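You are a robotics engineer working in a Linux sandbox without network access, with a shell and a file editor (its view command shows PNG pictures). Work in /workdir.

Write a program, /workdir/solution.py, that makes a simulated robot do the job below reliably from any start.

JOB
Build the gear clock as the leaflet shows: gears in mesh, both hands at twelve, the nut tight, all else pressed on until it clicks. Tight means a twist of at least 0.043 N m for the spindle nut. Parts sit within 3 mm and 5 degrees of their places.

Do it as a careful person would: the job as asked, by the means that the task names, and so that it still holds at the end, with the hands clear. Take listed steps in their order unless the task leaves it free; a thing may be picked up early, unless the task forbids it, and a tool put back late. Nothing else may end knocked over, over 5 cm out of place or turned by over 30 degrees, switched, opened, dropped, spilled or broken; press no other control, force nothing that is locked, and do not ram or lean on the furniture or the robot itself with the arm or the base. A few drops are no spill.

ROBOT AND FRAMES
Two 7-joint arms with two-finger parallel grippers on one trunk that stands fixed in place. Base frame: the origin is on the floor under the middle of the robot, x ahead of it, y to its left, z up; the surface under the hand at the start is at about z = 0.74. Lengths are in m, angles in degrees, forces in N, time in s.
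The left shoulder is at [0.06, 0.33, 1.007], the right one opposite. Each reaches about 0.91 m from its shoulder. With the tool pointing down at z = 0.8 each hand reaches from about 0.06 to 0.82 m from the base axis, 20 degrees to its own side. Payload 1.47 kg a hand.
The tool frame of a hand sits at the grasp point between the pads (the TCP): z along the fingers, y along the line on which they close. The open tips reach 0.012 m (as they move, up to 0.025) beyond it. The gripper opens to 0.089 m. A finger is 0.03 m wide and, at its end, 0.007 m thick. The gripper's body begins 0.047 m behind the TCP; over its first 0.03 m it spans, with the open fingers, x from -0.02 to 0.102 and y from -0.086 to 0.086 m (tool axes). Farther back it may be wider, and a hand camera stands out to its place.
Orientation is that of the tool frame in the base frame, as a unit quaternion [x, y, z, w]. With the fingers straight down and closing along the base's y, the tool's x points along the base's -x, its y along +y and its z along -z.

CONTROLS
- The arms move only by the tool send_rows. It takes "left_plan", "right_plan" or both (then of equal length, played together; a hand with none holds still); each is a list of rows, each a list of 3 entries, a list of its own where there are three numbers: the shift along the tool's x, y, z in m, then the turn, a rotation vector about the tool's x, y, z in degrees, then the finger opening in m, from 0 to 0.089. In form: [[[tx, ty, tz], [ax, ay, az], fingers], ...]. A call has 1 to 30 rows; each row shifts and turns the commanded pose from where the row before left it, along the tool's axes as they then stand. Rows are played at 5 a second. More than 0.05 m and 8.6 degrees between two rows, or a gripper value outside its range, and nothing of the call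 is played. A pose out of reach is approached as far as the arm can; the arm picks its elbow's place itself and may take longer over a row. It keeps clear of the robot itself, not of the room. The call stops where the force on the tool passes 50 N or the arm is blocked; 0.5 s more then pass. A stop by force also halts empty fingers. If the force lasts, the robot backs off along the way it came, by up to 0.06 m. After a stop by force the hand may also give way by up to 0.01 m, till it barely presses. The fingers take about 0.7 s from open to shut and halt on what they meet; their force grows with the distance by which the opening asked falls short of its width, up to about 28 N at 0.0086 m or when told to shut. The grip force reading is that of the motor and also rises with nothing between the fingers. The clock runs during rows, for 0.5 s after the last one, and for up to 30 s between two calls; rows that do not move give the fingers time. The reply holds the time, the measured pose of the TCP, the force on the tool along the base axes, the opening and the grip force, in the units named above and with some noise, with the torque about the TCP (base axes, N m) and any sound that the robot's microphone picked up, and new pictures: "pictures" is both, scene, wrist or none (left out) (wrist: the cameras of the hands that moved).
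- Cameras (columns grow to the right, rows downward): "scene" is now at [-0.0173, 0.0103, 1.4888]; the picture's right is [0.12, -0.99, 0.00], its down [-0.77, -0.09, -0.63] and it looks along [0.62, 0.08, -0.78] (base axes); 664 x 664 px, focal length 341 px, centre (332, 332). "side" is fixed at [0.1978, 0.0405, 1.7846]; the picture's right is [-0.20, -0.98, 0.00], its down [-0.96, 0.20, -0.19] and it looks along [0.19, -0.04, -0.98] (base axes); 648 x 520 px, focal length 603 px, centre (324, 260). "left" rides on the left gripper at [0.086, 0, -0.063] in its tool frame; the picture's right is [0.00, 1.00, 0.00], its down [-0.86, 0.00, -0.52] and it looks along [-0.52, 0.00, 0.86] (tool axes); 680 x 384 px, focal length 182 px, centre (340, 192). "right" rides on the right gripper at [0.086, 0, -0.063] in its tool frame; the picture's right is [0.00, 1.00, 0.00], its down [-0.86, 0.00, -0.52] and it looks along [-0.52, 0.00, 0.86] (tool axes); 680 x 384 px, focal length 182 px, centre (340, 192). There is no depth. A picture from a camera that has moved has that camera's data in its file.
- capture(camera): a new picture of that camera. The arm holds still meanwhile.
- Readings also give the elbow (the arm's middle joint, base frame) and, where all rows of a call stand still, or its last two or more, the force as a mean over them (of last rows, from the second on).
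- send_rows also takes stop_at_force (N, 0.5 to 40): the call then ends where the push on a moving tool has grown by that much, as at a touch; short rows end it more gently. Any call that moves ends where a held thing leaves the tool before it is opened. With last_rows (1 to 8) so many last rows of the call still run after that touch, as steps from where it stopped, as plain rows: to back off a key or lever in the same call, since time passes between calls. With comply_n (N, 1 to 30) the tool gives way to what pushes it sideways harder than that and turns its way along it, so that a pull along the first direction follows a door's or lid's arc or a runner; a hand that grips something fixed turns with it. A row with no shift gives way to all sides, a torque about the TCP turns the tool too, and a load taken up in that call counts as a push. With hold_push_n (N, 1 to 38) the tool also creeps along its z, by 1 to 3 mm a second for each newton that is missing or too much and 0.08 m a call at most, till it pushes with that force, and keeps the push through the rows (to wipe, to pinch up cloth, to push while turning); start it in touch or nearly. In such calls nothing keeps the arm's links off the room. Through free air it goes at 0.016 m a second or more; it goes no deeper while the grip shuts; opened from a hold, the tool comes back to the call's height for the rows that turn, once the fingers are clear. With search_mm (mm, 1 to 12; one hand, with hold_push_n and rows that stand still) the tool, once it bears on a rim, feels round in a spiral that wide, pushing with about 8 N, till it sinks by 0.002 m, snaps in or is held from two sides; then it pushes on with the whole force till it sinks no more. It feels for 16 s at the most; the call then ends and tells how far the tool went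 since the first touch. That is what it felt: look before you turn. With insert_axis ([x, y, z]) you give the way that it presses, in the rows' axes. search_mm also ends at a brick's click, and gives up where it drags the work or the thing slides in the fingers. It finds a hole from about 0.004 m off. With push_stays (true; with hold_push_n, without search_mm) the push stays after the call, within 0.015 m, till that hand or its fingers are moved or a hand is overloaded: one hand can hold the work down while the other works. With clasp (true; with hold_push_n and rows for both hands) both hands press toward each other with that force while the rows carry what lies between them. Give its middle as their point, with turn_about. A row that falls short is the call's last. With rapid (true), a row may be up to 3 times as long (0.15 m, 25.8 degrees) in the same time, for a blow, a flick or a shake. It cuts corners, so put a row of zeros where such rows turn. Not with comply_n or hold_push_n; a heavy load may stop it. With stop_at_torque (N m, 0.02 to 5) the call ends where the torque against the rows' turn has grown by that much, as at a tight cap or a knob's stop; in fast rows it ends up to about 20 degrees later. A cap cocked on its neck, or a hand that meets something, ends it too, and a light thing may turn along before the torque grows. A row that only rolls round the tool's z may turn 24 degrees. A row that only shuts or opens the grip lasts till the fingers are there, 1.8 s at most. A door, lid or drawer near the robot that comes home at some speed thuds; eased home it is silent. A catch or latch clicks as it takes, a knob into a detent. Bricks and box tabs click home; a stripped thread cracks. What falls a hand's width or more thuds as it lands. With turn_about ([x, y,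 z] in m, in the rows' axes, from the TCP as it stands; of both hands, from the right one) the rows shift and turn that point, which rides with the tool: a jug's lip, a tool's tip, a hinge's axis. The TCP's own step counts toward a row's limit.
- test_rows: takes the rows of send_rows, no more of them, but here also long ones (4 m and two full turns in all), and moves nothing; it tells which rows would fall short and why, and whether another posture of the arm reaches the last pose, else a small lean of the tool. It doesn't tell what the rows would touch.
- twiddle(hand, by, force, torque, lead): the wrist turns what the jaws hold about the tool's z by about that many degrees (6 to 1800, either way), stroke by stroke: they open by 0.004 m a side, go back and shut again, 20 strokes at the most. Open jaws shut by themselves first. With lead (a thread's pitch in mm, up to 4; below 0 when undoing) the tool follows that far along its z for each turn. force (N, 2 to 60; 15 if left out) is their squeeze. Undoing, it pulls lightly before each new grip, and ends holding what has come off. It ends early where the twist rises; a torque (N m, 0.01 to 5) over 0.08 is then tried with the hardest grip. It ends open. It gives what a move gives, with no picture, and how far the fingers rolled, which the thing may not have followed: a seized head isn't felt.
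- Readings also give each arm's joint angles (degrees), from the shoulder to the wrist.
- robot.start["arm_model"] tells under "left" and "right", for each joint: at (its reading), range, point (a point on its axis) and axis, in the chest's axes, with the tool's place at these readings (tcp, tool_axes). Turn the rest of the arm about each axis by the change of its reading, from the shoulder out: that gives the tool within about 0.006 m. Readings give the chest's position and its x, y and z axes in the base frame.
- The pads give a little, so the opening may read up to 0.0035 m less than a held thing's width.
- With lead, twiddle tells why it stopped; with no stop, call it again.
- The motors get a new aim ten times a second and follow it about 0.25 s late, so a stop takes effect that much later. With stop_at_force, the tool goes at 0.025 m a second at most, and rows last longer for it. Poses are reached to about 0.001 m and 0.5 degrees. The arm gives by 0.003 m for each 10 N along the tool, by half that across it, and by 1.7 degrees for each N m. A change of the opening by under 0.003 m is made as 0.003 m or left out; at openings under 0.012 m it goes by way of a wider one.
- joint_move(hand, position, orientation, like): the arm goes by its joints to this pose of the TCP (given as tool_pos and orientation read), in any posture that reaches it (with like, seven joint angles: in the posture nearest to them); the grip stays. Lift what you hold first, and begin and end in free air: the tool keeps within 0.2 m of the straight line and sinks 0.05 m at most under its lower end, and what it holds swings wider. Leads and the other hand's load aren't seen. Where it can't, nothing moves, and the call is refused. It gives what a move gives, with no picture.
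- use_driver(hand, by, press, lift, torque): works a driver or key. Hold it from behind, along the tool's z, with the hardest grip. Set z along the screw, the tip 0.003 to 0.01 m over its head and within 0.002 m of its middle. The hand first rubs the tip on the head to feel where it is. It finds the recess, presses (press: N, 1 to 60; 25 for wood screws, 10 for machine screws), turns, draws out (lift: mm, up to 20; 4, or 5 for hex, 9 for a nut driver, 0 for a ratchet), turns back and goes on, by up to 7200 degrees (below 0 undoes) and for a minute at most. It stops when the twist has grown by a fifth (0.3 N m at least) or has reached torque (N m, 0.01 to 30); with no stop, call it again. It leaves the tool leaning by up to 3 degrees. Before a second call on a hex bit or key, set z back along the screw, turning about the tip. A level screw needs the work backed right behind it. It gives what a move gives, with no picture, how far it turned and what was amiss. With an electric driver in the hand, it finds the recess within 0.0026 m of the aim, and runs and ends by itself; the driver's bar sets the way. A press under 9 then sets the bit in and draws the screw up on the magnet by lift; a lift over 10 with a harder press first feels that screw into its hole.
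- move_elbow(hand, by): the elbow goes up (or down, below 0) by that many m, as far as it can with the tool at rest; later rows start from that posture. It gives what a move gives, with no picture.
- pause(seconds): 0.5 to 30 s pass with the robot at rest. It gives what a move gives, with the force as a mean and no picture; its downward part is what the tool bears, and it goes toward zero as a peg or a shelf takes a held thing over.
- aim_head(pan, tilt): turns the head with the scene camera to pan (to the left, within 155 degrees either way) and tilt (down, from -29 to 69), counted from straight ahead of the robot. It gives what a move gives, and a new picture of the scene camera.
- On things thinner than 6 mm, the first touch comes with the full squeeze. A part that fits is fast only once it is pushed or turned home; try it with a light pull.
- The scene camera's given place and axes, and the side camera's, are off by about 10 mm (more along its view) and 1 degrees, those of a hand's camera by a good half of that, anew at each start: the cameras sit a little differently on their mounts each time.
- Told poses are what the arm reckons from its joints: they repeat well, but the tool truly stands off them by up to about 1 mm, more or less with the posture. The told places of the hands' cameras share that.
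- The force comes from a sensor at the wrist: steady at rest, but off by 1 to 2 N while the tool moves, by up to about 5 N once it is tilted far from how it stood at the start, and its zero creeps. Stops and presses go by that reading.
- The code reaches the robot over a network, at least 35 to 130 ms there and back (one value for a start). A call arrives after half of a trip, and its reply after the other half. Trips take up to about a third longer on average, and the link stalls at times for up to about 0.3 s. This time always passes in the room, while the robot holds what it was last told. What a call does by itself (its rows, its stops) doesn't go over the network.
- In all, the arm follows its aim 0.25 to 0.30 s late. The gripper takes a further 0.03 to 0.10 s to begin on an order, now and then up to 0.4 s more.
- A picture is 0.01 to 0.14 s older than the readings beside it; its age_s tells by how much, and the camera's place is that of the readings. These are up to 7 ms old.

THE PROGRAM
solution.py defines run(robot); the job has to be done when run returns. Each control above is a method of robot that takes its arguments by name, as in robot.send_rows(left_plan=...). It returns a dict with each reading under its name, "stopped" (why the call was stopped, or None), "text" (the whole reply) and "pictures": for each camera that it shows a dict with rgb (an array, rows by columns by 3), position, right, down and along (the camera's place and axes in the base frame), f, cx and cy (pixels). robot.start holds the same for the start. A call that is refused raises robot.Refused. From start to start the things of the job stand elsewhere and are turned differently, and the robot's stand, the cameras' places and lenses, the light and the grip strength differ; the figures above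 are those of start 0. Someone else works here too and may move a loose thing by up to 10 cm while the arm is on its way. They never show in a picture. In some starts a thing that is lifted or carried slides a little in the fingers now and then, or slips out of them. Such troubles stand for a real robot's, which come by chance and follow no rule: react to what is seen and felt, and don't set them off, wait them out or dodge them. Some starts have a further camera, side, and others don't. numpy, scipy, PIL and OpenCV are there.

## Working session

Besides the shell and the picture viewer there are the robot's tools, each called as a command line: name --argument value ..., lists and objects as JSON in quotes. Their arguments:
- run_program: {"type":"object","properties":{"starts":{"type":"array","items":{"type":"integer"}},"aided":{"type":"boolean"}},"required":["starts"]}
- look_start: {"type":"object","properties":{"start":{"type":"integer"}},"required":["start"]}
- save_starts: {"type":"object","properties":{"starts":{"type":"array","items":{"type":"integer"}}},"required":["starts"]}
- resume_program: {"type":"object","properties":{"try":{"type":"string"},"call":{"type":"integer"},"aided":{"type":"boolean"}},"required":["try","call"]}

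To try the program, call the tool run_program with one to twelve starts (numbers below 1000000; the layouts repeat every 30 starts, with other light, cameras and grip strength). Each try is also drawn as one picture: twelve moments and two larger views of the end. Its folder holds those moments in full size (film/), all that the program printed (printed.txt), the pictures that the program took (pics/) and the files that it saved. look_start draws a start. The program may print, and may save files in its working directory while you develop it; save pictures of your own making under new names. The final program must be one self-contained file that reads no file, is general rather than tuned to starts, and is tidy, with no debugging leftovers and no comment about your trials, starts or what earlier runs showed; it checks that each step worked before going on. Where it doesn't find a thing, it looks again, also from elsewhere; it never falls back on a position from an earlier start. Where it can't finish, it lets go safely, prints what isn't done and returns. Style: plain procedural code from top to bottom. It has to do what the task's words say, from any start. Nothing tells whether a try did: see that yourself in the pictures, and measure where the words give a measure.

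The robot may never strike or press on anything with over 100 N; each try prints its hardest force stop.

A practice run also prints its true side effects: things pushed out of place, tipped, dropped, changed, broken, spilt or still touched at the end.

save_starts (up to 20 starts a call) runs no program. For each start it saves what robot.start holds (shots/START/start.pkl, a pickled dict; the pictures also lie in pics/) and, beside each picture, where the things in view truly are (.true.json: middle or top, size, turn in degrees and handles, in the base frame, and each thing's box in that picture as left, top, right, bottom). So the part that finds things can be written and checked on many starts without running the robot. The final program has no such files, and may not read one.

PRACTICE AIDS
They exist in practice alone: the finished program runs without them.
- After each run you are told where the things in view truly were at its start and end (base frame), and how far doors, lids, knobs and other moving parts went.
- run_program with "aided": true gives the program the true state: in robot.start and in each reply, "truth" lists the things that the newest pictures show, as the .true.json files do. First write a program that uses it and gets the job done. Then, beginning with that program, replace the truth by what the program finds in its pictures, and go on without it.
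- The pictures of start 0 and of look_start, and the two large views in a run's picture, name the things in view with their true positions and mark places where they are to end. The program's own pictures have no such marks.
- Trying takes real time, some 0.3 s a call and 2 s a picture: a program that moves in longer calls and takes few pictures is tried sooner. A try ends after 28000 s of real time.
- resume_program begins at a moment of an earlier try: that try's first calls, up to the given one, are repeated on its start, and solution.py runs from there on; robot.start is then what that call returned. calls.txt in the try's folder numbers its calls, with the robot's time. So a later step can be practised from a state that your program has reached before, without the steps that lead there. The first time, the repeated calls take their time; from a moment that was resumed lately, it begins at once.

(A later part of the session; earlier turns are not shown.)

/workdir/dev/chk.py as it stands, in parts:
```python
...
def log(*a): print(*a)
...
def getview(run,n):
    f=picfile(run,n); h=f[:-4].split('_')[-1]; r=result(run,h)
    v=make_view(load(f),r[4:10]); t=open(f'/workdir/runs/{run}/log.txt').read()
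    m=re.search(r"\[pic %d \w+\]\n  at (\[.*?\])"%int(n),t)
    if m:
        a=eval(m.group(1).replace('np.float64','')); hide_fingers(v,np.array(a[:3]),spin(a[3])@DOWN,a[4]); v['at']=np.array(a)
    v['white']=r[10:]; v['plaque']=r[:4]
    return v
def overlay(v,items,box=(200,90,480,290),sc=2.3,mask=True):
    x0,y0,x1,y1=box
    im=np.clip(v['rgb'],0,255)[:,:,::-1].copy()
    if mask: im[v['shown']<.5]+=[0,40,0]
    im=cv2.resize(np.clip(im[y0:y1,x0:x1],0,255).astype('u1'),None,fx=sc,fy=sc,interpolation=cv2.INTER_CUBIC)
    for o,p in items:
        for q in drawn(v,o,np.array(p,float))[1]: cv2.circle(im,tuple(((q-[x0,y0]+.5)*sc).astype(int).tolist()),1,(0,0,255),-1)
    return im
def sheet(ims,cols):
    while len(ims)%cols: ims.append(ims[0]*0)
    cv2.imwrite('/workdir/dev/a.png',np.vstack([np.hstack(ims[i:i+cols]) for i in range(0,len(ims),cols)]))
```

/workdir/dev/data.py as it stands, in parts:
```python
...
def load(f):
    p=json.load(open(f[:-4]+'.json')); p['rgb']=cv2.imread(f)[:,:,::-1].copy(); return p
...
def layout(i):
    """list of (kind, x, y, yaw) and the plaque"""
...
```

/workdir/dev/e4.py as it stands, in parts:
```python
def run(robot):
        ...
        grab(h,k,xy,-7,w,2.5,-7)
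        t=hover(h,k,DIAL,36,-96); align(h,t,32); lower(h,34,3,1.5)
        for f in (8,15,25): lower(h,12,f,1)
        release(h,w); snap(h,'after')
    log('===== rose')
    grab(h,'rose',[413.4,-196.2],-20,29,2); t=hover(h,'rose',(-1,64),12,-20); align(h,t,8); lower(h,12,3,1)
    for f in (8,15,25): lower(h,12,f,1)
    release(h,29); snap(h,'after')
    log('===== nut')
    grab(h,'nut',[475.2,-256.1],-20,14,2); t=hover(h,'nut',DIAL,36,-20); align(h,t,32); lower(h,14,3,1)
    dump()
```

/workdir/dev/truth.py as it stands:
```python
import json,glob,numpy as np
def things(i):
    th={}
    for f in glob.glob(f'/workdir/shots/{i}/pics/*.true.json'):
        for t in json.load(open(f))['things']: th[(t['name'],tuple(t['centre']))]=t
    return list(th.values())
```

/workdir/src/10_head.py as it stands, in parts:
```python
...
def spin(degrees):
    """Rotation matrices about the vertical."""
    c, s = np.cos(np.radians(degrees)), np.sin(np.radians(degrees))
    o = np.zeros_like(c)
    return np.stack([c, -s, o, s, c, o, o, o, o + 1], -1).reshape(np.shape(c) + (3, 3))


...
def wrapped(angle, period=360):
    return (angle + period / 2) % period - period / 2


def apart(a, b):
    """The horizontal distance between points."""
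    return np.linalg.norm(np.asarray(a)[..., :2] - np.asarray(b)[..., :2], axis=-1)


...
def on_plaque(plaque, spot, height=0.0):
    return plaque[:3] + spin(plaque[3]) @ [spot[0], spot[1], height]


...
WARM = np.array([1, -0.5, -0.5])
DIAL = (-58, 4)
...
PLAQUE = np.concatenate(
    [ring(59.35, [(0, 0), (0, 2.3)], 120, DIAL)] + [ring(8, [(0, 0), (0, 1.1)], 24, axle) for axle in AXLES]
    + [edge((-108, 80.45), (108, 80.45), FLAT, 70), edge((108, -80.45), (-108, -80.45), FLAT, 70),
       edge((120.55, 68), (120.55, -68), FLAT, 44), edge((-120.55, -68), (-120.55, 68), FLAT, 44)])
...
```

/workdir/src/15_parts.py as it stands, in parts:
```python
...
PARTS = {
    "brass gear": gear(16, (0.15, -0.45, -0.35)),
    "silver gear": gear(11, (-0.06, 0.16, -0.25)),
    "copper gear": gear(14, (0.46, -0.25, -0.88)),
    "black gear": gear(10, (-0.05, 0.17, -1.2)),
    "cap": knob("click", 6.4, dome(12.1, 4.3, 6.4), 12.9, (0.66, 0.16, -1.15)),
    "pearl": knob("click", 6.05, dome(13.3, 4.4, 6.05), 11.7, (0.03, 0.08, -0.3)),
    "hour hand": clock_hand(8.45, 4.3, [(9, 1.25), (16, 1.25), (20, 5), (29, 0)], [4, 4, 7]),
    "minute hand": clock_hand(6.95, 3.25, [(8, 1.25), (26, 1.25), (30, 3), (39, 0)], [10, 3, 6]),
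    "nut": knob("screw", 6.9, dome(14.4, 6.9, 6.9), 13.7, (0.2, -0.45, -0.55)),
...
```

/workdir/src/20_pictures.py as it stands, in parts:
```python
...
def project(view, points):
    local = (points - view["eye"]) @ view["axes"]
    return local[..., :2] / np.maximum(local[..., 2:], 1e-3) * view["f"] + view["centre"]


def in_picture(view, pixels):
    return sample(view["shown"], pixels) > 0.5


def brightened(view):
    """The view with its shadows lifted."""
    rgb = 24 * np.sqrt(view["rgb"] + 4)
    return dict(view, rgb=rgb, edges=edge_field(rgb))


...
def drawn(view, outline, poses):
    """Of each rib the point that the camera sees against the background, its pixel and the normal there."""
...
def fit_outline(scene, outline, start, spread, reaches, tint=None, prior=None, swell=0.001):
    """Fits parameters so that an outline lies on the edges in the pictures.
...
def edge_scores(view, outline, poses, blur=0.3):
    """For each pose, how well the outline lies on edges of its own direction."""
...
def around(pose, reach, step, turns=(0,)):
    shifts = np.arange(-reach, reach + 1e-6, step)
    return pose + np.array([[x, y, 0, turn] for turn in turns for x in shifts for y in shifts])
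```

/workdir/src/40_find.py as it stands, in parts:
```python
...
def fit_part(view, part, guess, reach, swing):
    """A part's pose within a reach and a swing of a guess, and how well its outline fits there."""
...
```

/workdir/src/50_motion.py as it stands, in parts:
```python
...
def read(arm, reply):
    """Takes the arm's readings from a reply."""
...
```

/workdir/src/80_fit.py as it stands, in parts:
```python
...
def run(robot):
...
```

```bash
cd /workdir && sed -n 205,262p runs/019_start32/log.txt | cut -c1-150; grep -h "held \[" runs/019_start32/log.txt runs/021_start8/log.txt | cut -c1-110 | head -30
```

```text
  [pic 245 left]
  at [483.9, 278.8, 898.1, np.float64(32.88259210990336), 88.7]
   spotted [400.75 377.72 745.23   0.  ] 0.7
   spotted [446.34 377.75 745.23   0.  ] 0.7
  [pic 247 left]
  at [446.40000000000003, 377.8, 833.2, np.float64(46.77396371434112), 24.9]
   spotted [446.82 377.8  745.23   0.  ] 0.66
   spotted [400.68 377.8  745.23   0.  ] 0.67
  felt 0.17 yaw 46.05
  grip 12.7 [  0.2    0.6  -27.6  -46.16] [446.74 377.73 745.4 ]
   !! None stopped in row 8 (left hand): the held thing left the tool; the commanded pose is now the measured one
   go short left [455.59 -65.92 832.93] [451.6  98.8 831.7] [ -0.23   0.11 -17.33] [-2.3, 10.8, 33.2, 130.2, -9.1, 41.3, -125.5]
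LOST 0.0
  survey (0, 270) left
  [pic 259 left]
  at [483.09999999999997, 278.3, 897.8000000000001, np.float64(32.77299703116438), 88.7]
   spotted [401.08 377.46 745.23   0.  ] 0.7
   spotted [454.37 192.5  745.23   0.  ] 0.49
  [pic 261 left]
  at [400.5, 377.2, 832.8, np.float64(48.15767446964968), 25.3]
   spotted [400.85 377.78 745.23   0.  ] 0.67
  felt 0.17 yaw 57.98
  grip 12.7 [ -0.45   0.6  -27.7  -57.8 ] [400.78 377.7  745.4 ]
  [pic 271 left]
  at [457.1, -65.69999999999999, 809.6999999999999, np.float64(0.3437739895288648), 12.7]
  plaque [483.17   8.22 758.12 259.84] 98 0 174 104.16
  held [ -0.05   0.53 -27.7  -57.8 ] change [ 0.4  -0.07 -0.    0.  ] score 0.42
  sunk 4.62 foot 15.68 xy err [0.7  0.03]
   !! snap None
  [pic 281 left]
  at [455.79999999999995, -65.3, 833.2, np.float64(0.34377364576003183), 60.0]
  plaque [483.35   8.29 757.95 259.85] 75 0 172 94.96
  touch: foot 16.21 gap 0.0 True
===== cap call 289
  survey (0, 270) left
  [pic 291 left]
  at [483.20000000000005, 278.1, 897.9, np.float64(32.992064119818636), 88.7]
   spotted [454.14 192.78 745.25   0.  ] 0.46
  [pic 293 left]
  at [454.2, 192.20000000000002, 832.7, np.float64(20.619759252570063), 24.9]
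   spotted [455.44 194.09 745.25   0.  ] 0.41
  felt 4.45 yaw 1.03
GRASP failed
  survey (0, 270) left
  [pic 299 left]
  at [483.3, 279.1, 897.8000000000001, np.float64(33.24488815393924), 88.3]
   spotted [454.11 192.67 745.25  -0.  ] 0.48
  [pic 301 left]
  at [453.5, 192.1, 833.0, np.float64(20.866325103302113), 25.3]
   spotted [455.31 194.06 745.25   0.  ] 0.34
  felt 5.35 yaw 63.02
GRASP failed
  survey (0, 270) left
  [pic 307 left]
  at [483.3, 278.4, 897.7, np.float64(33.102148461984626), 88.7]
   spotted [453.66 193.1  745.25  -0.  ] 0.52
  [pic 309 left]
  at [453.29999999999995, 192.6, 832.6, np.float64(20.62048324490671), 24.9]
  held [ -1.29   0.22 -31.1   -0.99] change [-0.57 -0.38 -0.    3.72] score 0.65
  held [ -1.46   0.39 -31.4  -57.32] change [-1.48 -0.21 -0.    1.18] score 0.4
  held [  0.27   0.47 -30.8  -34.92] change [-0.12 -0.13 -0.    0.42] score 0.44
  held [ -0.26   0.34 -31.4   -9.85] change [ 0.4  -0.26 -0.    1.19] score 0.4
  held [ -0.81   0.68 -27.4  -46.26] change [-0.35  0.08 -0.    0.  ] score 0.62
  held [  0.03   0.88 -27.3  -47.8 ] change [-0.19  0.28 -0.    0.  ] score 0.69
  held [ -0.05   0.53 -27.7  -57.8 ] change [ 0.4  -0.07 -0.    0.  ] score 0.42
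  held [ -0.73   0.11 -31.3  -42.46] change [-0.7  -0.49  0.   -2.79] score 0.66
  held [ -0.58   0.86 -31.5  -21.29] change [-0.48  0.26 -0.   -2.4 ] score 0.46
  held [  0.27   0.07 -31.1  -38.83] change [ 0.4  -0.53 -0.    0.25] score 0.53
  held [  0.27   0.02 -31.7  -40.28] change [ 0.53 -0.58  0.    1.92] score 0.38
  held [  0.47   0.21 -27.6  -52.1 ] change [ 0.49 -0.39 -0.    0.  ] score 0.72
  held [  0.77   0.6  -27.6  -48.93] change [ 0.47 -0.   -0.    0.  ] score 0.82
  held [ -0.38   0.42 -27.4  -52.46] change [-0.01 -0.18 -0.    0.  ] score 0.56
  held [ -0.52   0.42 -28.4  -61.18] change [-0.31 -0.18 -0.    0.  ] score 0.42
  held [ -0.12   0.42 -28.5   -4.81] change [-0.22 -0.18 -0.    0.  ] score 0.65
  held [  0.97   0.84 -28.1   39.01] change [ 0.11  0.24 -0.    0.  ] score 0.39
  held [ -0.79   0.67 -27.3   29.43] change [-0.58  0.07 -0.    0.  ] score 0.28
```

```bash
cd /workdir && cat dev/chk.py dev/pics.py dev/zoom.py dev/data.py; python3 - <<'E'
import pickle,glob
s=pickle.load(open(sorted(glob.glob('shots/*/start.pkl'))[0],'rb'))
for j in s['arm_model']['right'] if isinstance(s['arm_model']['right'],list) else [s['arm_model']['right']]: print(j)
E
```

```text
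import sys,re; sys.path.insert(0,'/workdir/dev')
for f in ('10_head','15_parts','20_pictures','30_plaque','40_find'): exec(open(f'/workdir/src/{f}.py').read())
from data import *
from pics import picfile
np.set_printoptions(suppress=True, linewidth=220, precision=2)
def log(*a): print(*a)
def result(run,h):
    l=[l for l in open(f'/workdir/runs/{run}/log.txt') if l.startswith('RESULT '+h)][-1]
    return np.array(eval(l[l.index('['):]))
def getview(run,n):
    f=picfile(run,n); h=f[:-4].split('_')[-1]; r=result(run,h)
    v=make_view(load(f),r[4:10]); t=open(f'/workdir/runs/{run}/log.txt').read()
    m=re.search(r"\[pic %d \w+\]\n  at (\[.*?\])"%int(n),t)
    if m:
        a=eval(m.group(1).replace('np.float64','')); hide_fingers(v,np.array(a[:3]),spin(a[3])@DOWN,a[4]); v['at']=np.array(a)
    v['white']=r[10:]; v['plaque']=r[:4]
    return v
def overlay(v,items,box=(200,90,480,290),sc=2.3,mask=True):
    x0,y0,x1,y1=box
    im=np.clip(v['rgb'],0,255)[:,:,::-1].copy()
    if mask: im[v['shown']<.5]+=[0,40,0]
    im=cv2.resize(np.clip(im[y0:y1,x0:x1],0,255).astype('u1'),None,fx=sc,fy=sc,interpolation=cv2.INTER_CUBIC)
    for o,p in items:
        for q in drawn(v,o,np.array(p,float))[1]: cv2.circle(im,tuple(((q-[x0,y0]+.5)*sc).astype(int).tolist()),1,(0,0,255),-1)
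    return im
def sheet(ims,cols):
    while len(ims)%cols: ims.append(ims[0]*0)
    cv2.imwrite('/workdir/dev/a.png',np.vstack([np.hstack(ims[i:i+cols]) for i in range(0,len(ims),cols)]))
import glob,re
def picfile(run,n):
    """file of the picture that the log names [pic n ...]"""
    tags=re.findall(r'\[pic (\d+) (\w+)\]',open(f'/workdir/runs/{run}/log.txt').read())
    cam=[c for k,c in tags if int(k)==int(n)][0]; same=[int(k) for k,c in tags if c==cam]
    fs=sorted((f for f in glob.glob(f'/workdir/runs/{run}/pics/*_{cam}.png') if '/000_' not in f),key=lambda f:int(f.split('/')[-1].split('_')[0]))
    return fs[same.index(int(n))]
exec(open('chk.py').read())
ims=[]; half=int(sys.argv[1]); sc=float(sys.argv[2]); cols=int(sys.argv[3]); dz=float(sys.argv[4])
for a in sys.argv[5:]:
    run,n=a.split(':'); v=getview(run,int(n)); c=project(v,v['at'][:3]-dz*UP).astype(int)
    w=dict(v,rgb=np.clip(90*np.log(v['rgb']+20)-270,0,255))
    im=overlay(w,[],(c[0]-half,c[1]-half,c[0]+half,c[1]+half),sc,False); cv2.putText(im,a[4:],(4,16),0,.5,(0,255,255),1); ims.append(im)
sheet(ims,cols)
import json,glob,pickle,cv2,numpy as np,sys
sys.path.insert(0,'/workdir/dev')
from truth import things
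def load(f):
    p=json.load(open(f[:-4]+'.json')); p['rgb']=cv2.imread(f)[:,:,::-1].copy(); return p
def yaw(t): return [v for k,v in t.items() if 'turn' in k or 'yaw' in k][0]
def sp(d): c,s=np.cos(np.radians(d)),np.sin(np.radians(d)); return np.array([[c,-s],[s,c]])
def layout(i):
    """list of (kind, x, y, yaw) and the plaque"""
    T=things(i%30); out=[]
    for t in T:
        n=t['name']; c=1000*np.array(t['centre'][:2])
        if 'plaque' in n: pl=np.r_[c,759,yaw(t)]; continue
        k='cap' if 'cap' in n else 'pearl' if 'pearl' in n else n.split()[0]
        out.append((k,*c,yaw(t)))
    cr=[o for o in out if o[0]=='cream']
    if cr:
        c=np.array(cr[0][1:3]); R=sp(cr[0][3]+97)
        for k,p in (('teal',(406.5,-253.7)),('hour',(485.6,-150.55)),('minute',(479.2,-202.2)),('nut',(475.2,-256.1))):
            out.append((k,*(c+R@(np.array(p)-(413.4,-196.2))),cr[0][3]+90))
    return out,pl
{'at': [30.38, -4.97, -0.17, 109.86, 0.18, 75.04, -149.69], 'range': [[-175.0, 175.0], [-116.0, 118.0], [-175.0, 175.0], [-3.0, 181.0], [-175.0, 175.0], [-95.0, 178.0], [-175.0, 175.0]], 'point': [[0.06, -0.33, 0.0], [0.06, -0.33, 0.0], [0.0381, -0.3428, 0.2919], [0.0833, -0.3165, 0.2964], [0.3865, -0.1399, 0.2833], [0.3865, -0.1399, 0.2833], [0.4522, -0.1014, 0.1864]], 'axis': [[0.0, 0.0, 1.0], [-0.5058, 0.8627, 0.0], [-0.0747, -0.0438, 0.9962], [-0.5033, 0.8641, 0.0003], [0.8351, 0.4864, -0.2571], [-0.5026, 0.8645, 0.0032], [-0.0007, 0.0033, -1.0]], 'slides': [False, False, False, False, False, False, False], 'tcp': [0.4521, -0.1009, 0.0366], 'tool_axes': [[-1.0, 0.0024, 0.0007], [0.0024, 1.0, 0.0033], [-0.0007, 0.0033, -1.0]]}
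```

```bash
cd /workdir/dev && cat > t30.py <<'E'
exec(open('chk.py').read())
ims=[]
def show(run,n,p,half=32,sc=5):
    v=getview(run,n); c=project(v,np.array(p,float)).astype(int)
    if not (half<c[0]<680-half and half<c[1]<384-half): return
    im=overlay(v,[],(c[0]-half,c[1]-half,c[0]+half,c[1]+half),sc,False); cv2.putText(im,f'{run[4:]}:{n}',(4,16),0,.5,(0,255,255),1); ims.append(im)
for n in (291,293,301): show('019_start32',n,(455,193,751))
show('019_start32',261,(400.8,377.7,751))
t=open('/workdir/runs/021_start8/log.txt').read()
ns=[int(x) for x in re.findall(r'\[pic (\d+) ',t) if int(x)>408]
for n in ns[:14]: show('021_start8',n,(588,88,767))
sheet(ims[:12],4)
E
python3 t30.py
```

```text
(no output)
```

View /workdir/dev/a.png

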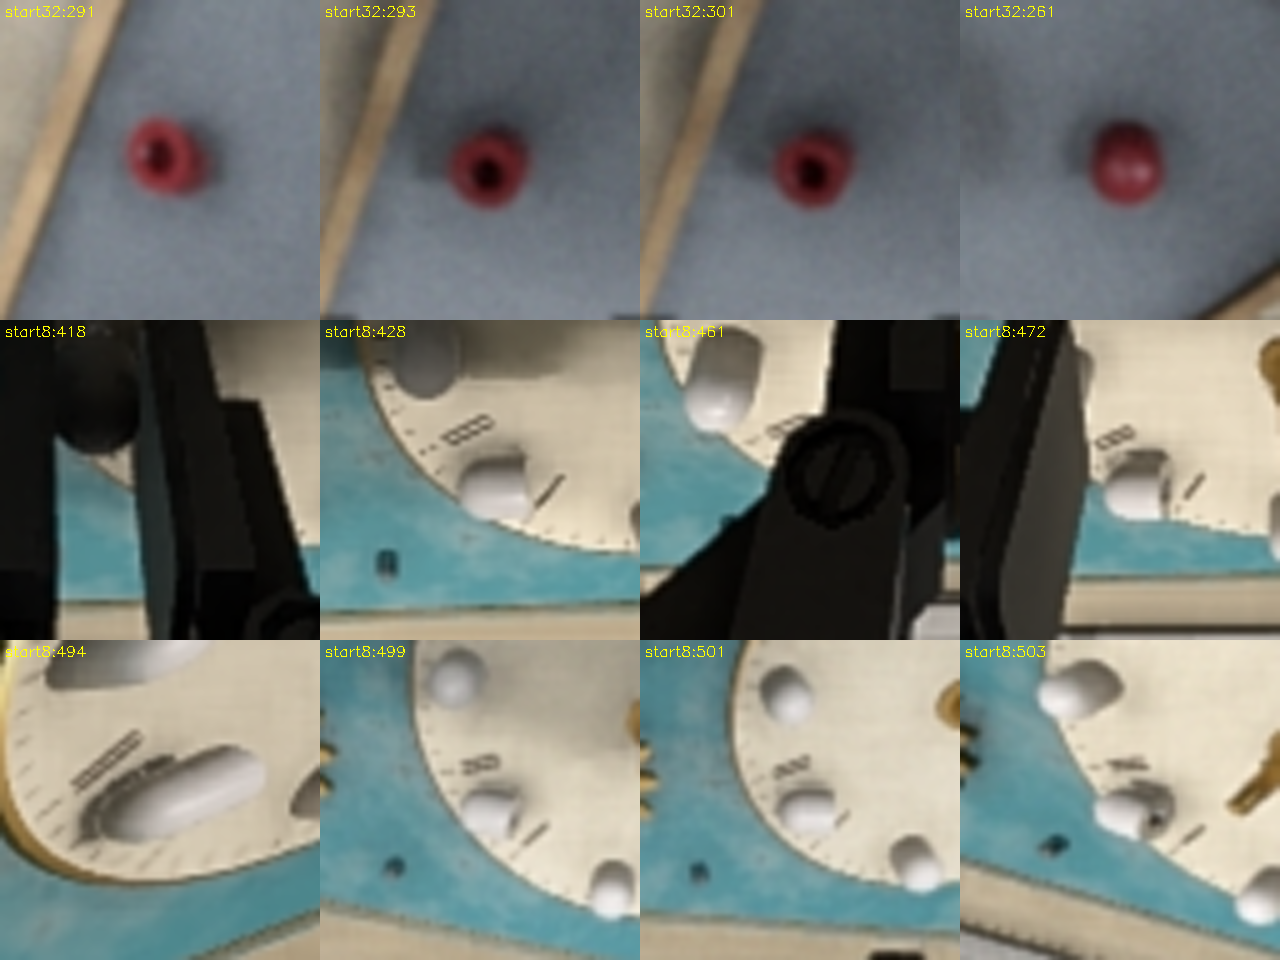

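```bash
cd /workdir && grep -n "REFIND" -B3 runs/021_start3/log.txt | head -24 | cut -c1-170;  grep -n "REFIND" -B3 runs/021_start10/log.txt | head -14 | cut -c1-170; cd dev; cat > t31.py <<'E'
exec(open('chk.py').read())
for i in range(30):
    out,pl=layout(i)
    d=on_plaque(pl,DIAL); row=[]
    for side in (1,-1):
        sh=np.array([60,330*side])
        spots=[on_plaque(pl,DIAL+40*spin(a)[:2,0]) for a in (45,135,225,315)]
        s=max(spots,key=lambda p:(p-d)@spin(110*side)[:,0])
        row+=[apart(s,sh),min(apart(p,sh) for p in spots)]
    print(i,pl[[0,1,3]].round(),np.round(row))
E
python3 t31.py
```

```text
578-  [pic 953 right]
579-  at [263.5, 14.8, 799.5, np.float64(0.34377227069157507), 29.3] lean -13.19
580-  plaque [378.76   0.21 758.01 201.31] 24 0 72 24.09
581:REFIND plaque
--
586-  [pic 960 right]
587-  at [263.40000000000003, 14.200000000000001, 798.5, np.float64(0.5727221365200358), 29.3] lean -13.98
588-  plaque [378.69   0.16 758.02 201.3 ] 21 0 75 24.74
589:REFIND plaque
--
597-  [pic 969 right]
598-  at [263.79999999999995, 14.6, 798.4, np.float64(0.2294113046104662), 29.3] lean -13.95
599-  plaque [378.83  -0.05 758.25 201.3 ] 21 0 73 23.68
600:REFIND plaque
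--
605-  [pic 976 right]
606-  at [263.6, 14.8, 799.0, np.float64(0.34377364576003183), 29.3] lean -14.05
607-  plaque [378.8    0.12 758.05 201.27] 23 0 72 22.97
608:REFIND plaque
--
623-  [pic 998 right]
624-  at [264.1, 14.4, 798.2, np.float64(0.34377364576003183), 28.1] lean -13.67
625-  plaque [378.82   0.09 758.11 201.28] 21 0 75 25.46
626:REFIND plaque
515-  [pic 791 left]
516-  at [635.4, 144.6, 800.1, np.float64(22.01318041813538), 27.900000000000002] lean 80.7
517-  plaque [535.35  81.3  757.75   4.05] 2 0 88 32.76
518:REFIND plaque
--
523-  [pic 798 left]
524-  at [635.5, 144.9, 800.0, np.float64(21.901060785858906), 27.900000000000002] lean 83.75
525-  plaque [535.43  81.48 758.03   4.03] 0 1 87 31.0
526:REFIND plaque
--
531-  [pic 805 left]
532-  at [635.5, 144.7, 799.5, np.float64(22.26049948631176), 27.900000000000002] lean 82.34
533-  plaque [535.32  81.41 758.03   4.05] 3 0 87 33.67
534:REFIND plaque
0 [419.  86. 174.] [450. 450. 542. 542.]
1 [477. -18.  17.] [472. 472. 431. 431.]
2 [ 483.    8. -100.] [475. 475. 549. 549.]
3 [ 382.    1. -158.] [479. 451. 478. 478.]
4 [592. -76. 170.] [685. 685. 597. 597.]
5 [421. 105. -86.] [359. 359. 571. 571.]
6 [490.   5. -81.] [462. 462. 540. 540.]
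7 [551. 118. -92.] [486. 486. 669. 669.]
8 [553.  64. -88.] [500. 500. 631. 631.]
9 [469. -45. 157.] [576. 576. 525. 489.]
10 [539.  80.   4.] [450. 450. 548. 548.]
11 [590.  63. 163.] [619. 619. 653. 653.]
12 [391.  73. -86.] [347. 347. 528. 528.]
13 [601. -24. -88.] [580. 580. 615. 615.]
14 [489. -69.  15.] [516. 516. 413. 413.]
15 [492. -35. -91.] [495. 495. 522. 522.]
16 [571. -87. -90.] [588. 588. 558. 558.]
17 [527. -27. -89.] [518. 518. 553. 553.]
18 [ 579.  -22. -169.] [632. 632. 622. 622.]
19 [480.  -1. -90.] [465. 465. 534. 534.]
20 [ 542.  -84. -162.] [631. 631. 567. 567.]
21 [535.  21. 164.] [589. 589. 585. 585.]
22 [ 536.   68. -166.] [550. 550. 634. 634.]
23 [488. -96. -82.] [521. 521. 477. 477.]
24 [617. 102. -90.] [551. 551. 705. 705.]
25 [489. -90. -85.] [520. 520. 483. 483.]
26 [565.  72. -86.] [506. 506. 643. 643.]
27 [485. -35. -99.] [498. 498. 522. 522.]
28 [ 428.   37. -165.] [470. 470. 531. 531.]
29 [546. -37. -94.] [545. 545. 566. 566.]
```

```bash
cd /workdir/dev; cat > t32.py <<'E'
exec(open('chk.py').read())
def log(*a): pass
rng=np.random.default_rng(0); good=[]; bad=[]
for run in ('021_start3','021_start10','021_start0','021_start11'):
    t=open(f'/workdir/runs/{run}/log.txt').read(); t=t[t.index('====='):]
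    ms=re.findall(r'\[pic (\d+) \w+\]\n  at .*\n  plaque \[(.*?)\]',t)
    for n,p in ms[::2]:
        v=getview(run,int(n)); p=np.array(p.split(),float)
        def f(g):
            pose,fit=fit_outline(lambda tr:[(v,tr)],PLAQUE,g,[3,3,1,1],[6,4,3,2,1.5,1.5],WARM)
            nn=PLAQUE[fit[0],0,:2]; vis=in_picture(v,drawn(v,PLAQUE,pose)[1]).sum()
            return pose,(len(nn),vis,np.linalg.eigvalsh(nn.T@nn)[0])
        good.append(f(p)[1])
        for k in range(6):
            d=rng.uniform(4,[15,60][k%2]); a=rng.choice([0,90,180,270,rng.uniform(0,360),rng.uniform(0,360)])+p[3]
            pose,s=f(p+np.r_[d*spin(a)[:,0],rng.normal(0,3)*(k>2)])
            if apart(pose,p)>1.5: bad.append(s+(apart(pose,p),))
good=np.array(good); bad=np.array(bad)
print(len(good),len(bad)); print(good[np.argsort(good[:,0])[:8]]); print(good[np.argsort(good[:,2])[:5]]); print(np.sort(good[:,0]/good[:,1])[:10])
print(bad[np.argsort(-bad[:,2])[:12]])
E
time python3 t32.py
```

```text
95 370
[[ 90.   199.    32.76]
 [ 90.   199.    33.67]
 [ 93.   189.    24.57]
 [ 93.   202.    35.4 ]
 [ 94.   187.    23.86]
 [ 94.   187.    23.74]
 [ 95.   186.    26.26]
 [ 96.   186.    25.37]]
[[ 94.   187.    23.74]
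 [ 94.   187.    23.86]
 [ 93.   189.    24.57]
 [ 96.   186.    25.37]
 [ 96.   187.    25.46]]
[0.44 0.45 0.45 0.46 0.47 0.47 0.47 0.48 0.49 0.5 ]
[[181.   373.    85.76   5.48]
 [187.   385.    78.21   5.99]
 [185.   386.    78.05   6.03]
 [160.   393.    72.24   4.22]
 [156.   380.    71.76   4.5 ]
 [157.   390.    71.06   4.23]
 [157.   390.    71.06   4.23]
 [155.   304.    68.27   2.75]
 [137.   376.    67.54   6.2 ]
 [151.   303.    66.18   2.75]
 [144.   302.    59.39   2.14]
 [133.   302.    56.77   2.62]]
real	0m7.836s
user	0m7.820s
sys	0m0.104s
```

```bash
cd /workdir/dev; cat > t33.py <<'E'
exec(open('chk.py').read())
def log(*a): pass
rng=np.random.default_rng(0); good=[]; bad=[]; rec=0; tot=0
for run in ('021_start3','021_start10','021_start0','021_start11','021_start8'):
    t=open(f'/workdir/runs/{run}/log.txt').read(); t=t[t.index('====='):]
    ms=re.findall(r'\[pic (\d+) \w+\]\n  at .*\n  plaque \[(.*?)\]',t)
    for n,p in ms[::2]:
        v=getview(run,int(n)); p=np.array(p.split(),float)
        def f1(g):
            pose,fit=fit_outline(lambda tr:[(v,tr)],PLAQUE,g,[3,3,1,1],[6,4,3,2,1.5,1.5],WARM)
            nn=PLAQUE[fit[0],0,:2]; vis=in_picture(v,drawn(v,PLAQUE,pose)[1]).sum()
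            return pose,(len(nn),vis,np.linalg.eigvalsh(nn.T@nn)[0])
        def f(g):
            a=f1(g)
            return max([a]+[f1(q) for q in around(a[0],5,10)],key=lambda r:r[1][0])
        a=f(p); good.append(a[1]+(apart(a[0],p),))
        for k in range(6):
            d=rng.uniform(4,[15,60][k%2]); a=rng.choice([0,90,180,270,rng.uniform(0,360),rng.uniform(0,360)])+p[3]
            pose,s=f(p+np.r_[d*spin(a)[:,0],rng.normal(0,3)*(k>2)]); tot+=1
            if apart(pose,p)>1.5: bad.append(s+(apart(pose,p),s[0]/s[1]))
good=np.array(good); bad=np.array(bad)
print(len(good),len(bad),tot); print(good[np.argsort(-good[:,3])[:5]]); print(np.sort(good[:,0]/good[:,1])[:10])
print(bad[np.argsort(-bad[:,2])[:12]]); print(bad[np.argsort(-bad[:,4])[:8]])
E
time python3 t33.py
```

```text
106 266 636
[[107.   196.    36.58   0.26]
 [ 95.   187.    23.87   0.1 ]
 [237.   292.    99.63   0.08]
 [ 96.   187.    25.46   0.06]
 [ 94.   187.    23.74   0.04]]
[0.45 0.45 0.45 0.46 0.47 0.47 0.47 0.48 0.49 0.5 ]
[[171.   390.    83.24   5.56   0.44]
 [175.   393.    82.76   5.56   0.45]
 [174.   393.    82.75   5.56   0.44]
 [162.   396.    75.28   4.97   0.41]
 [161.   396.    74.28   4.97   0.41]
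 [160.   387.    72.2    4.39   0.41]
 [164.   387.    70.43   3.56   0.42]
 [133.   335.    62.89   4.86   0.4 ]
 [156.   392.    58.56   2.87   0.4 ]
 [144.   303.    57.25   2.44   0.48]
 [109.   305.    51.76   5.05   0.36]
 [104.   324.    51.     6.26   0.32]]
[[182.   301.    50.16   2.75   0.6 ]
 [178.   315.    44.92   4.63   0.57]
 [173.   309.    27.02   4.04   0.56]
 [137.   262.    34.03   5.32   0.52]
 [148.   287.    13.15   3.29   0.52]
 [168.   336.    47.33   4.56   0.5 ]
 [154.   316.    47.44   8.75   0.49]
 [144.   303.    57.25   2.44   0.48]]
real	0m27.693s
user	0m27.775s
sys	0m0.080s
```

```bash
cd /workdir/dev; cat > t34.py <<'E'
exec(open('chk.py').read())
def log(*a): pass
rng=np.random.default_rng(0); bad=[]; tot=0; moves=[]
for run in ('021_start3','021_start10','021_start0','021_start11','021_start8'):
    t=open(f'/workdir/runs/{run}/log.txt').read(); t=t[t.index('====='):]
    ms=re.findall(r'\[pic (\d+) \w+\]\n  at .*\n  plaque \[(.*?)\]',t); last=None
    for n,p in ms:
        v=getview(run,int(n)); p=np.array(p.split(),float)
        if last is not None: moves.append((apart(p,last),abs(p[3]-last[3]),abs(p[2]-last[2])))
        last=p
        def f(g):
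            pose,fit=fit_outline(lambda tr:[(v,tr)],PLAQUE,g,[3,3,1,1],[6,4,3,2,1.5,1.5],WARM)
            nn=PLAQUE[fit[0],0,:2]; vis=in_picture(v,drawn(v,PLAQUE,pose)[1]).sum()
            return pose,(len(nn),vis,np.linalg.eigvalsh(nn.T@nn)[0])
        for k in range(8):
            d=rng.uniform(3,[15,100][k%2]); a=rng.choice([0,90,180,270,rng.uniform(0,360),rng.uniform(0,360)])+p[3]
            g=p+np.r_[d*spin(a)[:,0],rng.normal(0,3)*(k>3)]
            pose,s=f(g); tot+=1
            if apart(pose,p)>1.5 and apart(pose,g)<2.5 and abs(pose[3]-g[3])<1 and s[0]>60: bad.append(s+(apart(pose,p),s[0]/s[1],apart(pose,g)))
bad=np.array(bad); moves=np.array(moves)
print(len(bad),tot); print(np.percentile(moves,[50,90,97,100],axis=0))
print(bad[np.argsort(-bad[:,2])[:14]])
E
time python3 t34.py
```

```text
122 1688
[[0.24 0.03 0.14]
 [0.65 0.12 0.37]
 [1.01 0.19 0.47]
 [2.05 0.35 0.94]]
[[183.   373.    86.84   5.48   0.49   0.53]
 [138.   424.    54.26   5.23   0.33   0.67]
 [114.   355.    50.48   5.81   0.32   1.82]
 [121.   329.    44.9    3.93   0.37   1.69]
 [196.   390.    44.1    4.51   0.5    2.41]
 [169.   307.    42.     4.58   0.55   1.53]
 [ 85.   223.    41.3   12.16   0.38   1.88]
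 [143.   346.    40.06  11.15   0.41   2.34]
 [ 68.   210.    31.85   3.73   0.32   1.17]
 [142.   345.    29.98   7.32   0.41   0.06]
 [ 83.   237.    29.45   5.45   0.35   1.05]
 [136.   321.    25.34   6.11   0.42   2.25]
 [ 67.   214.    14.5    5.51   0.31   2.1 ]
 [146.   287.    12.2    3.32   0.51   2.42]]
real	0m17.366s
user	0m17.350s
sys	0m0.100s
```

```bash
cd /workdir/dev; cat > t35.py <<'E'
exec(open('chk.py').read())
ims=[]
for run in ('021_start0','021_start3','021_start10'):
    t=open(f'/workdir/runs/{run}/log.txt').read()
    print(run,[l[:70] for l in t[t.index('===== hour'):t.index('===== nut')].splitlines() if 'seen' in l or '====' in l or 'pressed' in l])
    t=t[t.index('===== nut'):t.index('===== pink')]
    ms=re.findall(r'\[pic (\d+) \w+\]\n  at .*\n  plaque \[(.*?)\]',t)
    for n,p in ms[1:-1][::2]+ms[-3:-2]:
        v=brightened(getview(run,int(n))); p=np.array(p.split(),float); out=[]; items=[]
        for name,h in (('hour hand',4),('minute hand',13.3)):
            part=PARTS[name]; poses=np.array([np.r_[on_plaque(p,DIAL,h),y] for y in np.arange(0,360,3)])
            pose=poses[edge_scores(v,part.outline,poses,.7).argmax()]; pose,s=fit_part(v,part,pose,0,0)
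            out+=[s,wrapped(p[3]+90-pose[3])]; items.append((part.outline,pose))
        print(n,np.array(out))
    c=project(v,on_plaque(p,np.add(DIAL,(0,12)),12)).astype(int); ims.append(overlay(v,items,(c[0]-50,c[1]-50,c[0]+50,c[1]+50),4,False))
sheet(ims,3)
E
python3 t35.py
```

```text
021_start0 ['===== hour hand call 458', '  seen 0.71 [0.83 0.24 4.5 ] lacks -12.47', '  seen 0.68 [0.1  0.05 6.  ] lacks 1.63', '  pressed [-1.4 -1.1 13.7] foot 3.96 True', '  seen 0.69 [ 0.28 -0.08  4.5 ] lacks 1.9', '===== minute hand call 506', '  seen 0.74 [ 0.73 -0.   13.8 ] lacks -2.23', '  seen 0.68 [-0.18  0.18 15.3 ] lacks 3.16', '  seen 0.71 [-0.18  0.27 15.3 ] lacks 2.57', '  seen 0.72 [-0.11  0.08 15.3 ] lacks 0.46', '  pressed [-2.  -1.9 18.6] foot 14.29 True', '  seen 0.68 [-0.1   0.17 13.8 ] lacks -3.2']
605 [ 0.5   1.93  0.5  -3.36]
654 [ 0.5   2.27  0.55 -5.44]
720 [ 0.46  2.28  0.51 -2.69]
720 [ 0.46  2.28  0.51 -2.69]
021_start3 ['===== hour hand call 494', '  seen 0.53 [ 0.47  0.71 12.  ] lacks -3.8', '  seen 0.61 [0.93 0.5  4.5 ] lacks 2.51', '  seen 0.55 [ 0.3  -0.47  6.  ] lacks -1.78', '  pressed [-2.1 -2.3 17.1] foot 3.82 True', '  seen 0.6 [0.19 0.41 4.5 ] lacks -2.23', '===== minute hand call 561', '  seen 0.5 [-0.28  0.23 15.3 ] lacks -1.77', '  pressed [-2.  -1.2 16.9] foot 13.31 True', '  seen 0.47 [ 0.19 -0.06 13.8 ] lacks -1.23']
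693 [ 0.4  -1.69  0.33 -1.83]
734 [ 0.32 -1.59  0.35 -2.98]
808 [ 0.34 -1.15  0.38 -4.52]
808 [ 0.34 -1.15  0.38 -4.52]
021_start10 ['===== hour hand call 451', '  seen 0.66 [0.13 0.08 6.  ] lacks -2.17', '  seen 0.65 [1.1  0.15 4.5 ] lacks -3.92', '  seen 0.67 [ 0.15 -0.1   6.  ] lacks 0.74', '  pressed [-0.5 -0.7 14.5] foot 4.21 True', '  seen 0.65 [ 0.46 -0.05  4.5 ] lacks -0.76', '===== minute hand call 518', '  seen 0.65 [-0.22 -0.13 15.3 ] lacks -0.97', '  pressed [-0.9 -1.5 12.7] foot 13.67 True', '  seen 0.56 [-0.13 -0.07 13.8 ] lacks -2.18']
578 [ 0.37 -0.9   0.37 -0.78]
625 [ 0.37 -0.3   0.37 -1.43]
698 [ 0.35 -1.59  0.36 -2.41]
698 [ 0.35 -1.59  0.36 -2.41]
```

View /workdir/dev/a.png

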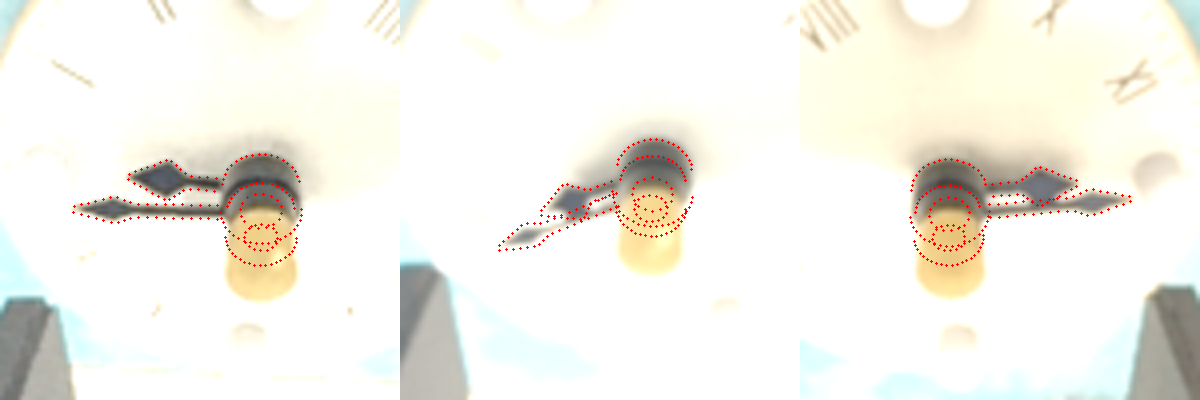

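```bash
cd /workdir/dev; cat > t36.py <<'E'
exec(open('chk.py').read())
for run in ('021_start0','021_start3','021_start10'):
    t=open(f'/workdir/runs/{run}/log.txt').read()
    a=t[:t.index('===== nut')].rindex('  [pic')
    t=t[a:t.index('===== pink')]
    ms=re.findall(r'\[pic (\d+) \w+\]\n  at .*\n  plaque \[(.*?)\]',t)
    print(run)
    for n,p in ms:
        v0=getview(run,int(n)); p=np.array(p.split(),float); out=[]
        if v0['at'][4]<50 or apart(v0['at'],on_plaque(p,DIAL))>10: continue
        for name,h in (('hour hand',4),('minute hand',13.3)):
            part=PARTS[name]; blade=part.outline[56:]
            for v,sp_,sw in ((v0,.01,.5),(v0,.4,.5),(brightened(v0),.4,.5),(v0,2,.5)):
                poses=np.array([np.r_[on_plaque(p,DIAL,h),y] for y in np.arange(0,360,2)])
                pose=poses[edge_scores(v,blade,poses,.7).argmax()]
                pose,f=fit_outline(lambda tr:[(v,tr)],blade,pose,[sp_,sp_,.01,5],[1.5,1.2,1.2],swell=sw)
                out+=[wrapped(p[3]+90-pose[3])]
            out+=[edge_scores(v,blade,pose)]
        print(n,np.array(out),round(v0['at'][3]-p[3]))
E
python3 t36.py
```

```text
021_start0
581 [ 0.32  0.83  0.85  2.03  0.77 -3.59 -2.87 -2.89 -2.25  0.86] -174
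605 [ 0.3   0.8   0.8   1.85  0.75 -3.72 -3.03 -3.04 -2.36  0.86] -174
611 [ 0.2   0.73  0.76  1.83  0.77 -3.75 -3.04 -3.05 -2.31  0.86] -174
654 [ 0.31  0.83  0.81  1.94  0.78 -3.73 -2.94 -2.95 -2.23  0.86] -174
690 [ 0.38  0.87  0.84  1.82  0.8  -3.71 -3.06 -3.02 -2.38  0.84] -174
720 [ 0.33  0.83  0.84  1.74  0.77 -3.77 -2.99 -3.01 -2.19  0.85] -175
021_start3
671 [-4.66 -4.41 -5.03 -3.59  0.47 -2.49 -1.9  -1.97 -0.63  0.63] -202
693 [-4.55 -4.25 -4.69 -3.64  0.52 -2.51 -1.77 -1.92 -0.56  0.65] -202
699 [-4.43 -4.18 -4.51 -3.37  0.5  -2.54 -1.79 -1.96 -0.68  0.65] -202
734 [-4.19 -4.   -4.29 -3.45  0.47 -2.47 -1.75 -1.86 -1.05  0.64] -202
767 [-4.21 -4.26 -4.54 -4.02  0.48 -2.47 -1.77 -1.88 -0.77  0.65] -202
808 [-4.2  -4.01 -4.42 -3.69  0.5  -2.45 -1.74 -1.83 -0.65  0.65] -201
021_start10
558 [ 0.98  0.77  0.9   0.22  0.43 -1.2  -1.94 -1.91 -2.62  0.69] -4
578 [ 1.11  0.89  0.97  0.24  0.47 -1.16 -1.85 -1.77 -2.53  0.69] -4
588 [ 1.25  0.96  1.04  0.11  0.5  -1.27 -1.93 -1.98 -2.68  0.69] -4
625 [ 1.24  0.96  0.97  0.32  0.45 -1.08 -1.78 -1.74 -2.61  0.69] -3
661 [ 1.06  0.78  0.77  0.11  0.48 -1.32 -2.02 -2.02 -2.7   0.69] -3
698 [ 1.08  0.82  0.88  0.27  0.51 -1.24 -1.96 -2.   -2.62  0.69] -3
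```

```bash
cd /workdir; for r in 021_start0 021_start3 021_start10 020_start1 020_start4; do echo $r; sed -n '/===== nut/,/===== cream/p' runs/$r/log.txt | grep "twist\|resists\|touch:\|stroke" | tail -12 | cut -c1-75; done; grep -l crack runs/*/log.txt runs/*/printed.txt
```

```text
021_start0
   twist -0.01 14.0
   resists -0.03 8.02 stopped in row 2 (right hand): the torque grew by the
  stroke 17 gap 14.0 zero 0.01 0.03 [-0.63 -0.78 -0.25]
   twist -0.01 14.0
   twist 0.0 13.6
   twist 0.02 13.6
   twist 0.03 13.6
   twist 0.04 13.6
   twist 0.03 14.0
   twist 0.03 14.0
   twist 0.07 14.0
  touch: foot 23.36 gap 0.0 False
021_start3
  stroke 14 gap 14.0 zero 0.02 0.01 [ 0.5  -0.32  0.1 ]
  stroke 15 gap 14.0 zero 0.03 0.01 [0.56 0.02 0.  ]
   resists -0.07 0.92 stopped in row 5 (right hand): the torque grew by the
  stroke 16 gap 14.0 zero 0.01 0.03 [ 0.26 -0.08  0.  ]
   twist 0.03 14.0
   twist 0.05 14.0
   twist 0.06 14.0
   twist 0.06 14.0
   twist 0.06 14.0
   twist 0.05 14.0
   twist 0.09 14.0
  touch: foot 23.31 gap 0.0 False
021_start10
  stroke 13 gap 14.1 zero 0.02 0.03 [-0.01 -0.01  0.25]
  stroke 14 gap 13.5 zero 0.03 0.01 [0.19 0.09 0.45]
   resists -0.05 -103.81 stopped in row 21 (right hand): the torque grew by
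  stroke 15 gap 14.1 zero 0.02 0.0 [-0.31 -0.44 -0.29]
   twist -0.01 14.1
   twist 0.01 14.1
   twist 0.02 14.1
   twist 0.01 14.1
   twist 0.0 14.1
   twist 0.02 14.1
   twist 0.1 14.1
  touch: foot 23.32 gap 0.0 False
020_start1
  stroke 13 gap 13.7 zero 0.0 -0.01 [0.02 0.21 0.27]
  stroke 14 gap 13.7 zero 0.01 0.0 [0.32 0.51 0.17]
  stroke 15 gap 13.7 zero 0.0 0.0 [-0.38  0.31  0.27]
  stroke 16 gap 14.0 zero 0.01 0.01 [ 0.44 -0.62  0.24]
   resists -0.04 -0.46 stopped in row 5 (right hand): the torque grew by th
  stroke 17 gap 13.7 zero 0.01 0.04 [ 0.74 -0.02  0.64]
   twist 0.05 13.7
   twist 0.05 13.7
   twist 0.03 13.7
   twist 0.06 13.7
   twist 0.07 13.7
  touch: foot 26.54 gap 0.0 False
020_start4
  stroke 10 gap 13.9 zero 0.02 0.01 [ 0.53 -0.31  0.17]
  stroke 11 gap 13.6 zero 0.01 -0.01 [-0.27 -0.21  0.27]
  stroke 12 gap 13.6 zero 0.0 0.0 [-0.67 -0.01 -0.63]
  stroke 13 gap 13.9 zero 0.01 0.0 [ 0.23 -0.31  0.37]
  stroke 14 gap 13.9 zero -0.01 0.0 [-0.17 -0.21  0.17]
  stroke 15 gap 13.9 zero 0.0 0.0 [-0.47 -0.11 -0.33]
  stroke 16 gap 13.6 zero 0.0 0.0 [ 0.11 -0.62 -0.15]
  stroke 17 gap 13.9 zero 0.0 0.01 [ 0.31  0.28 -0.05]
   resists -0.04 -58.0 stopped in row 11 (right hand): the torque grew by t
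  stroke 18 gap 13.6 zero -0.01 0.04 [ 0.01 -0.12 -0.15]
   twist 0.07 13.6
  touch: foot 27.35 gap 0.0 False
```

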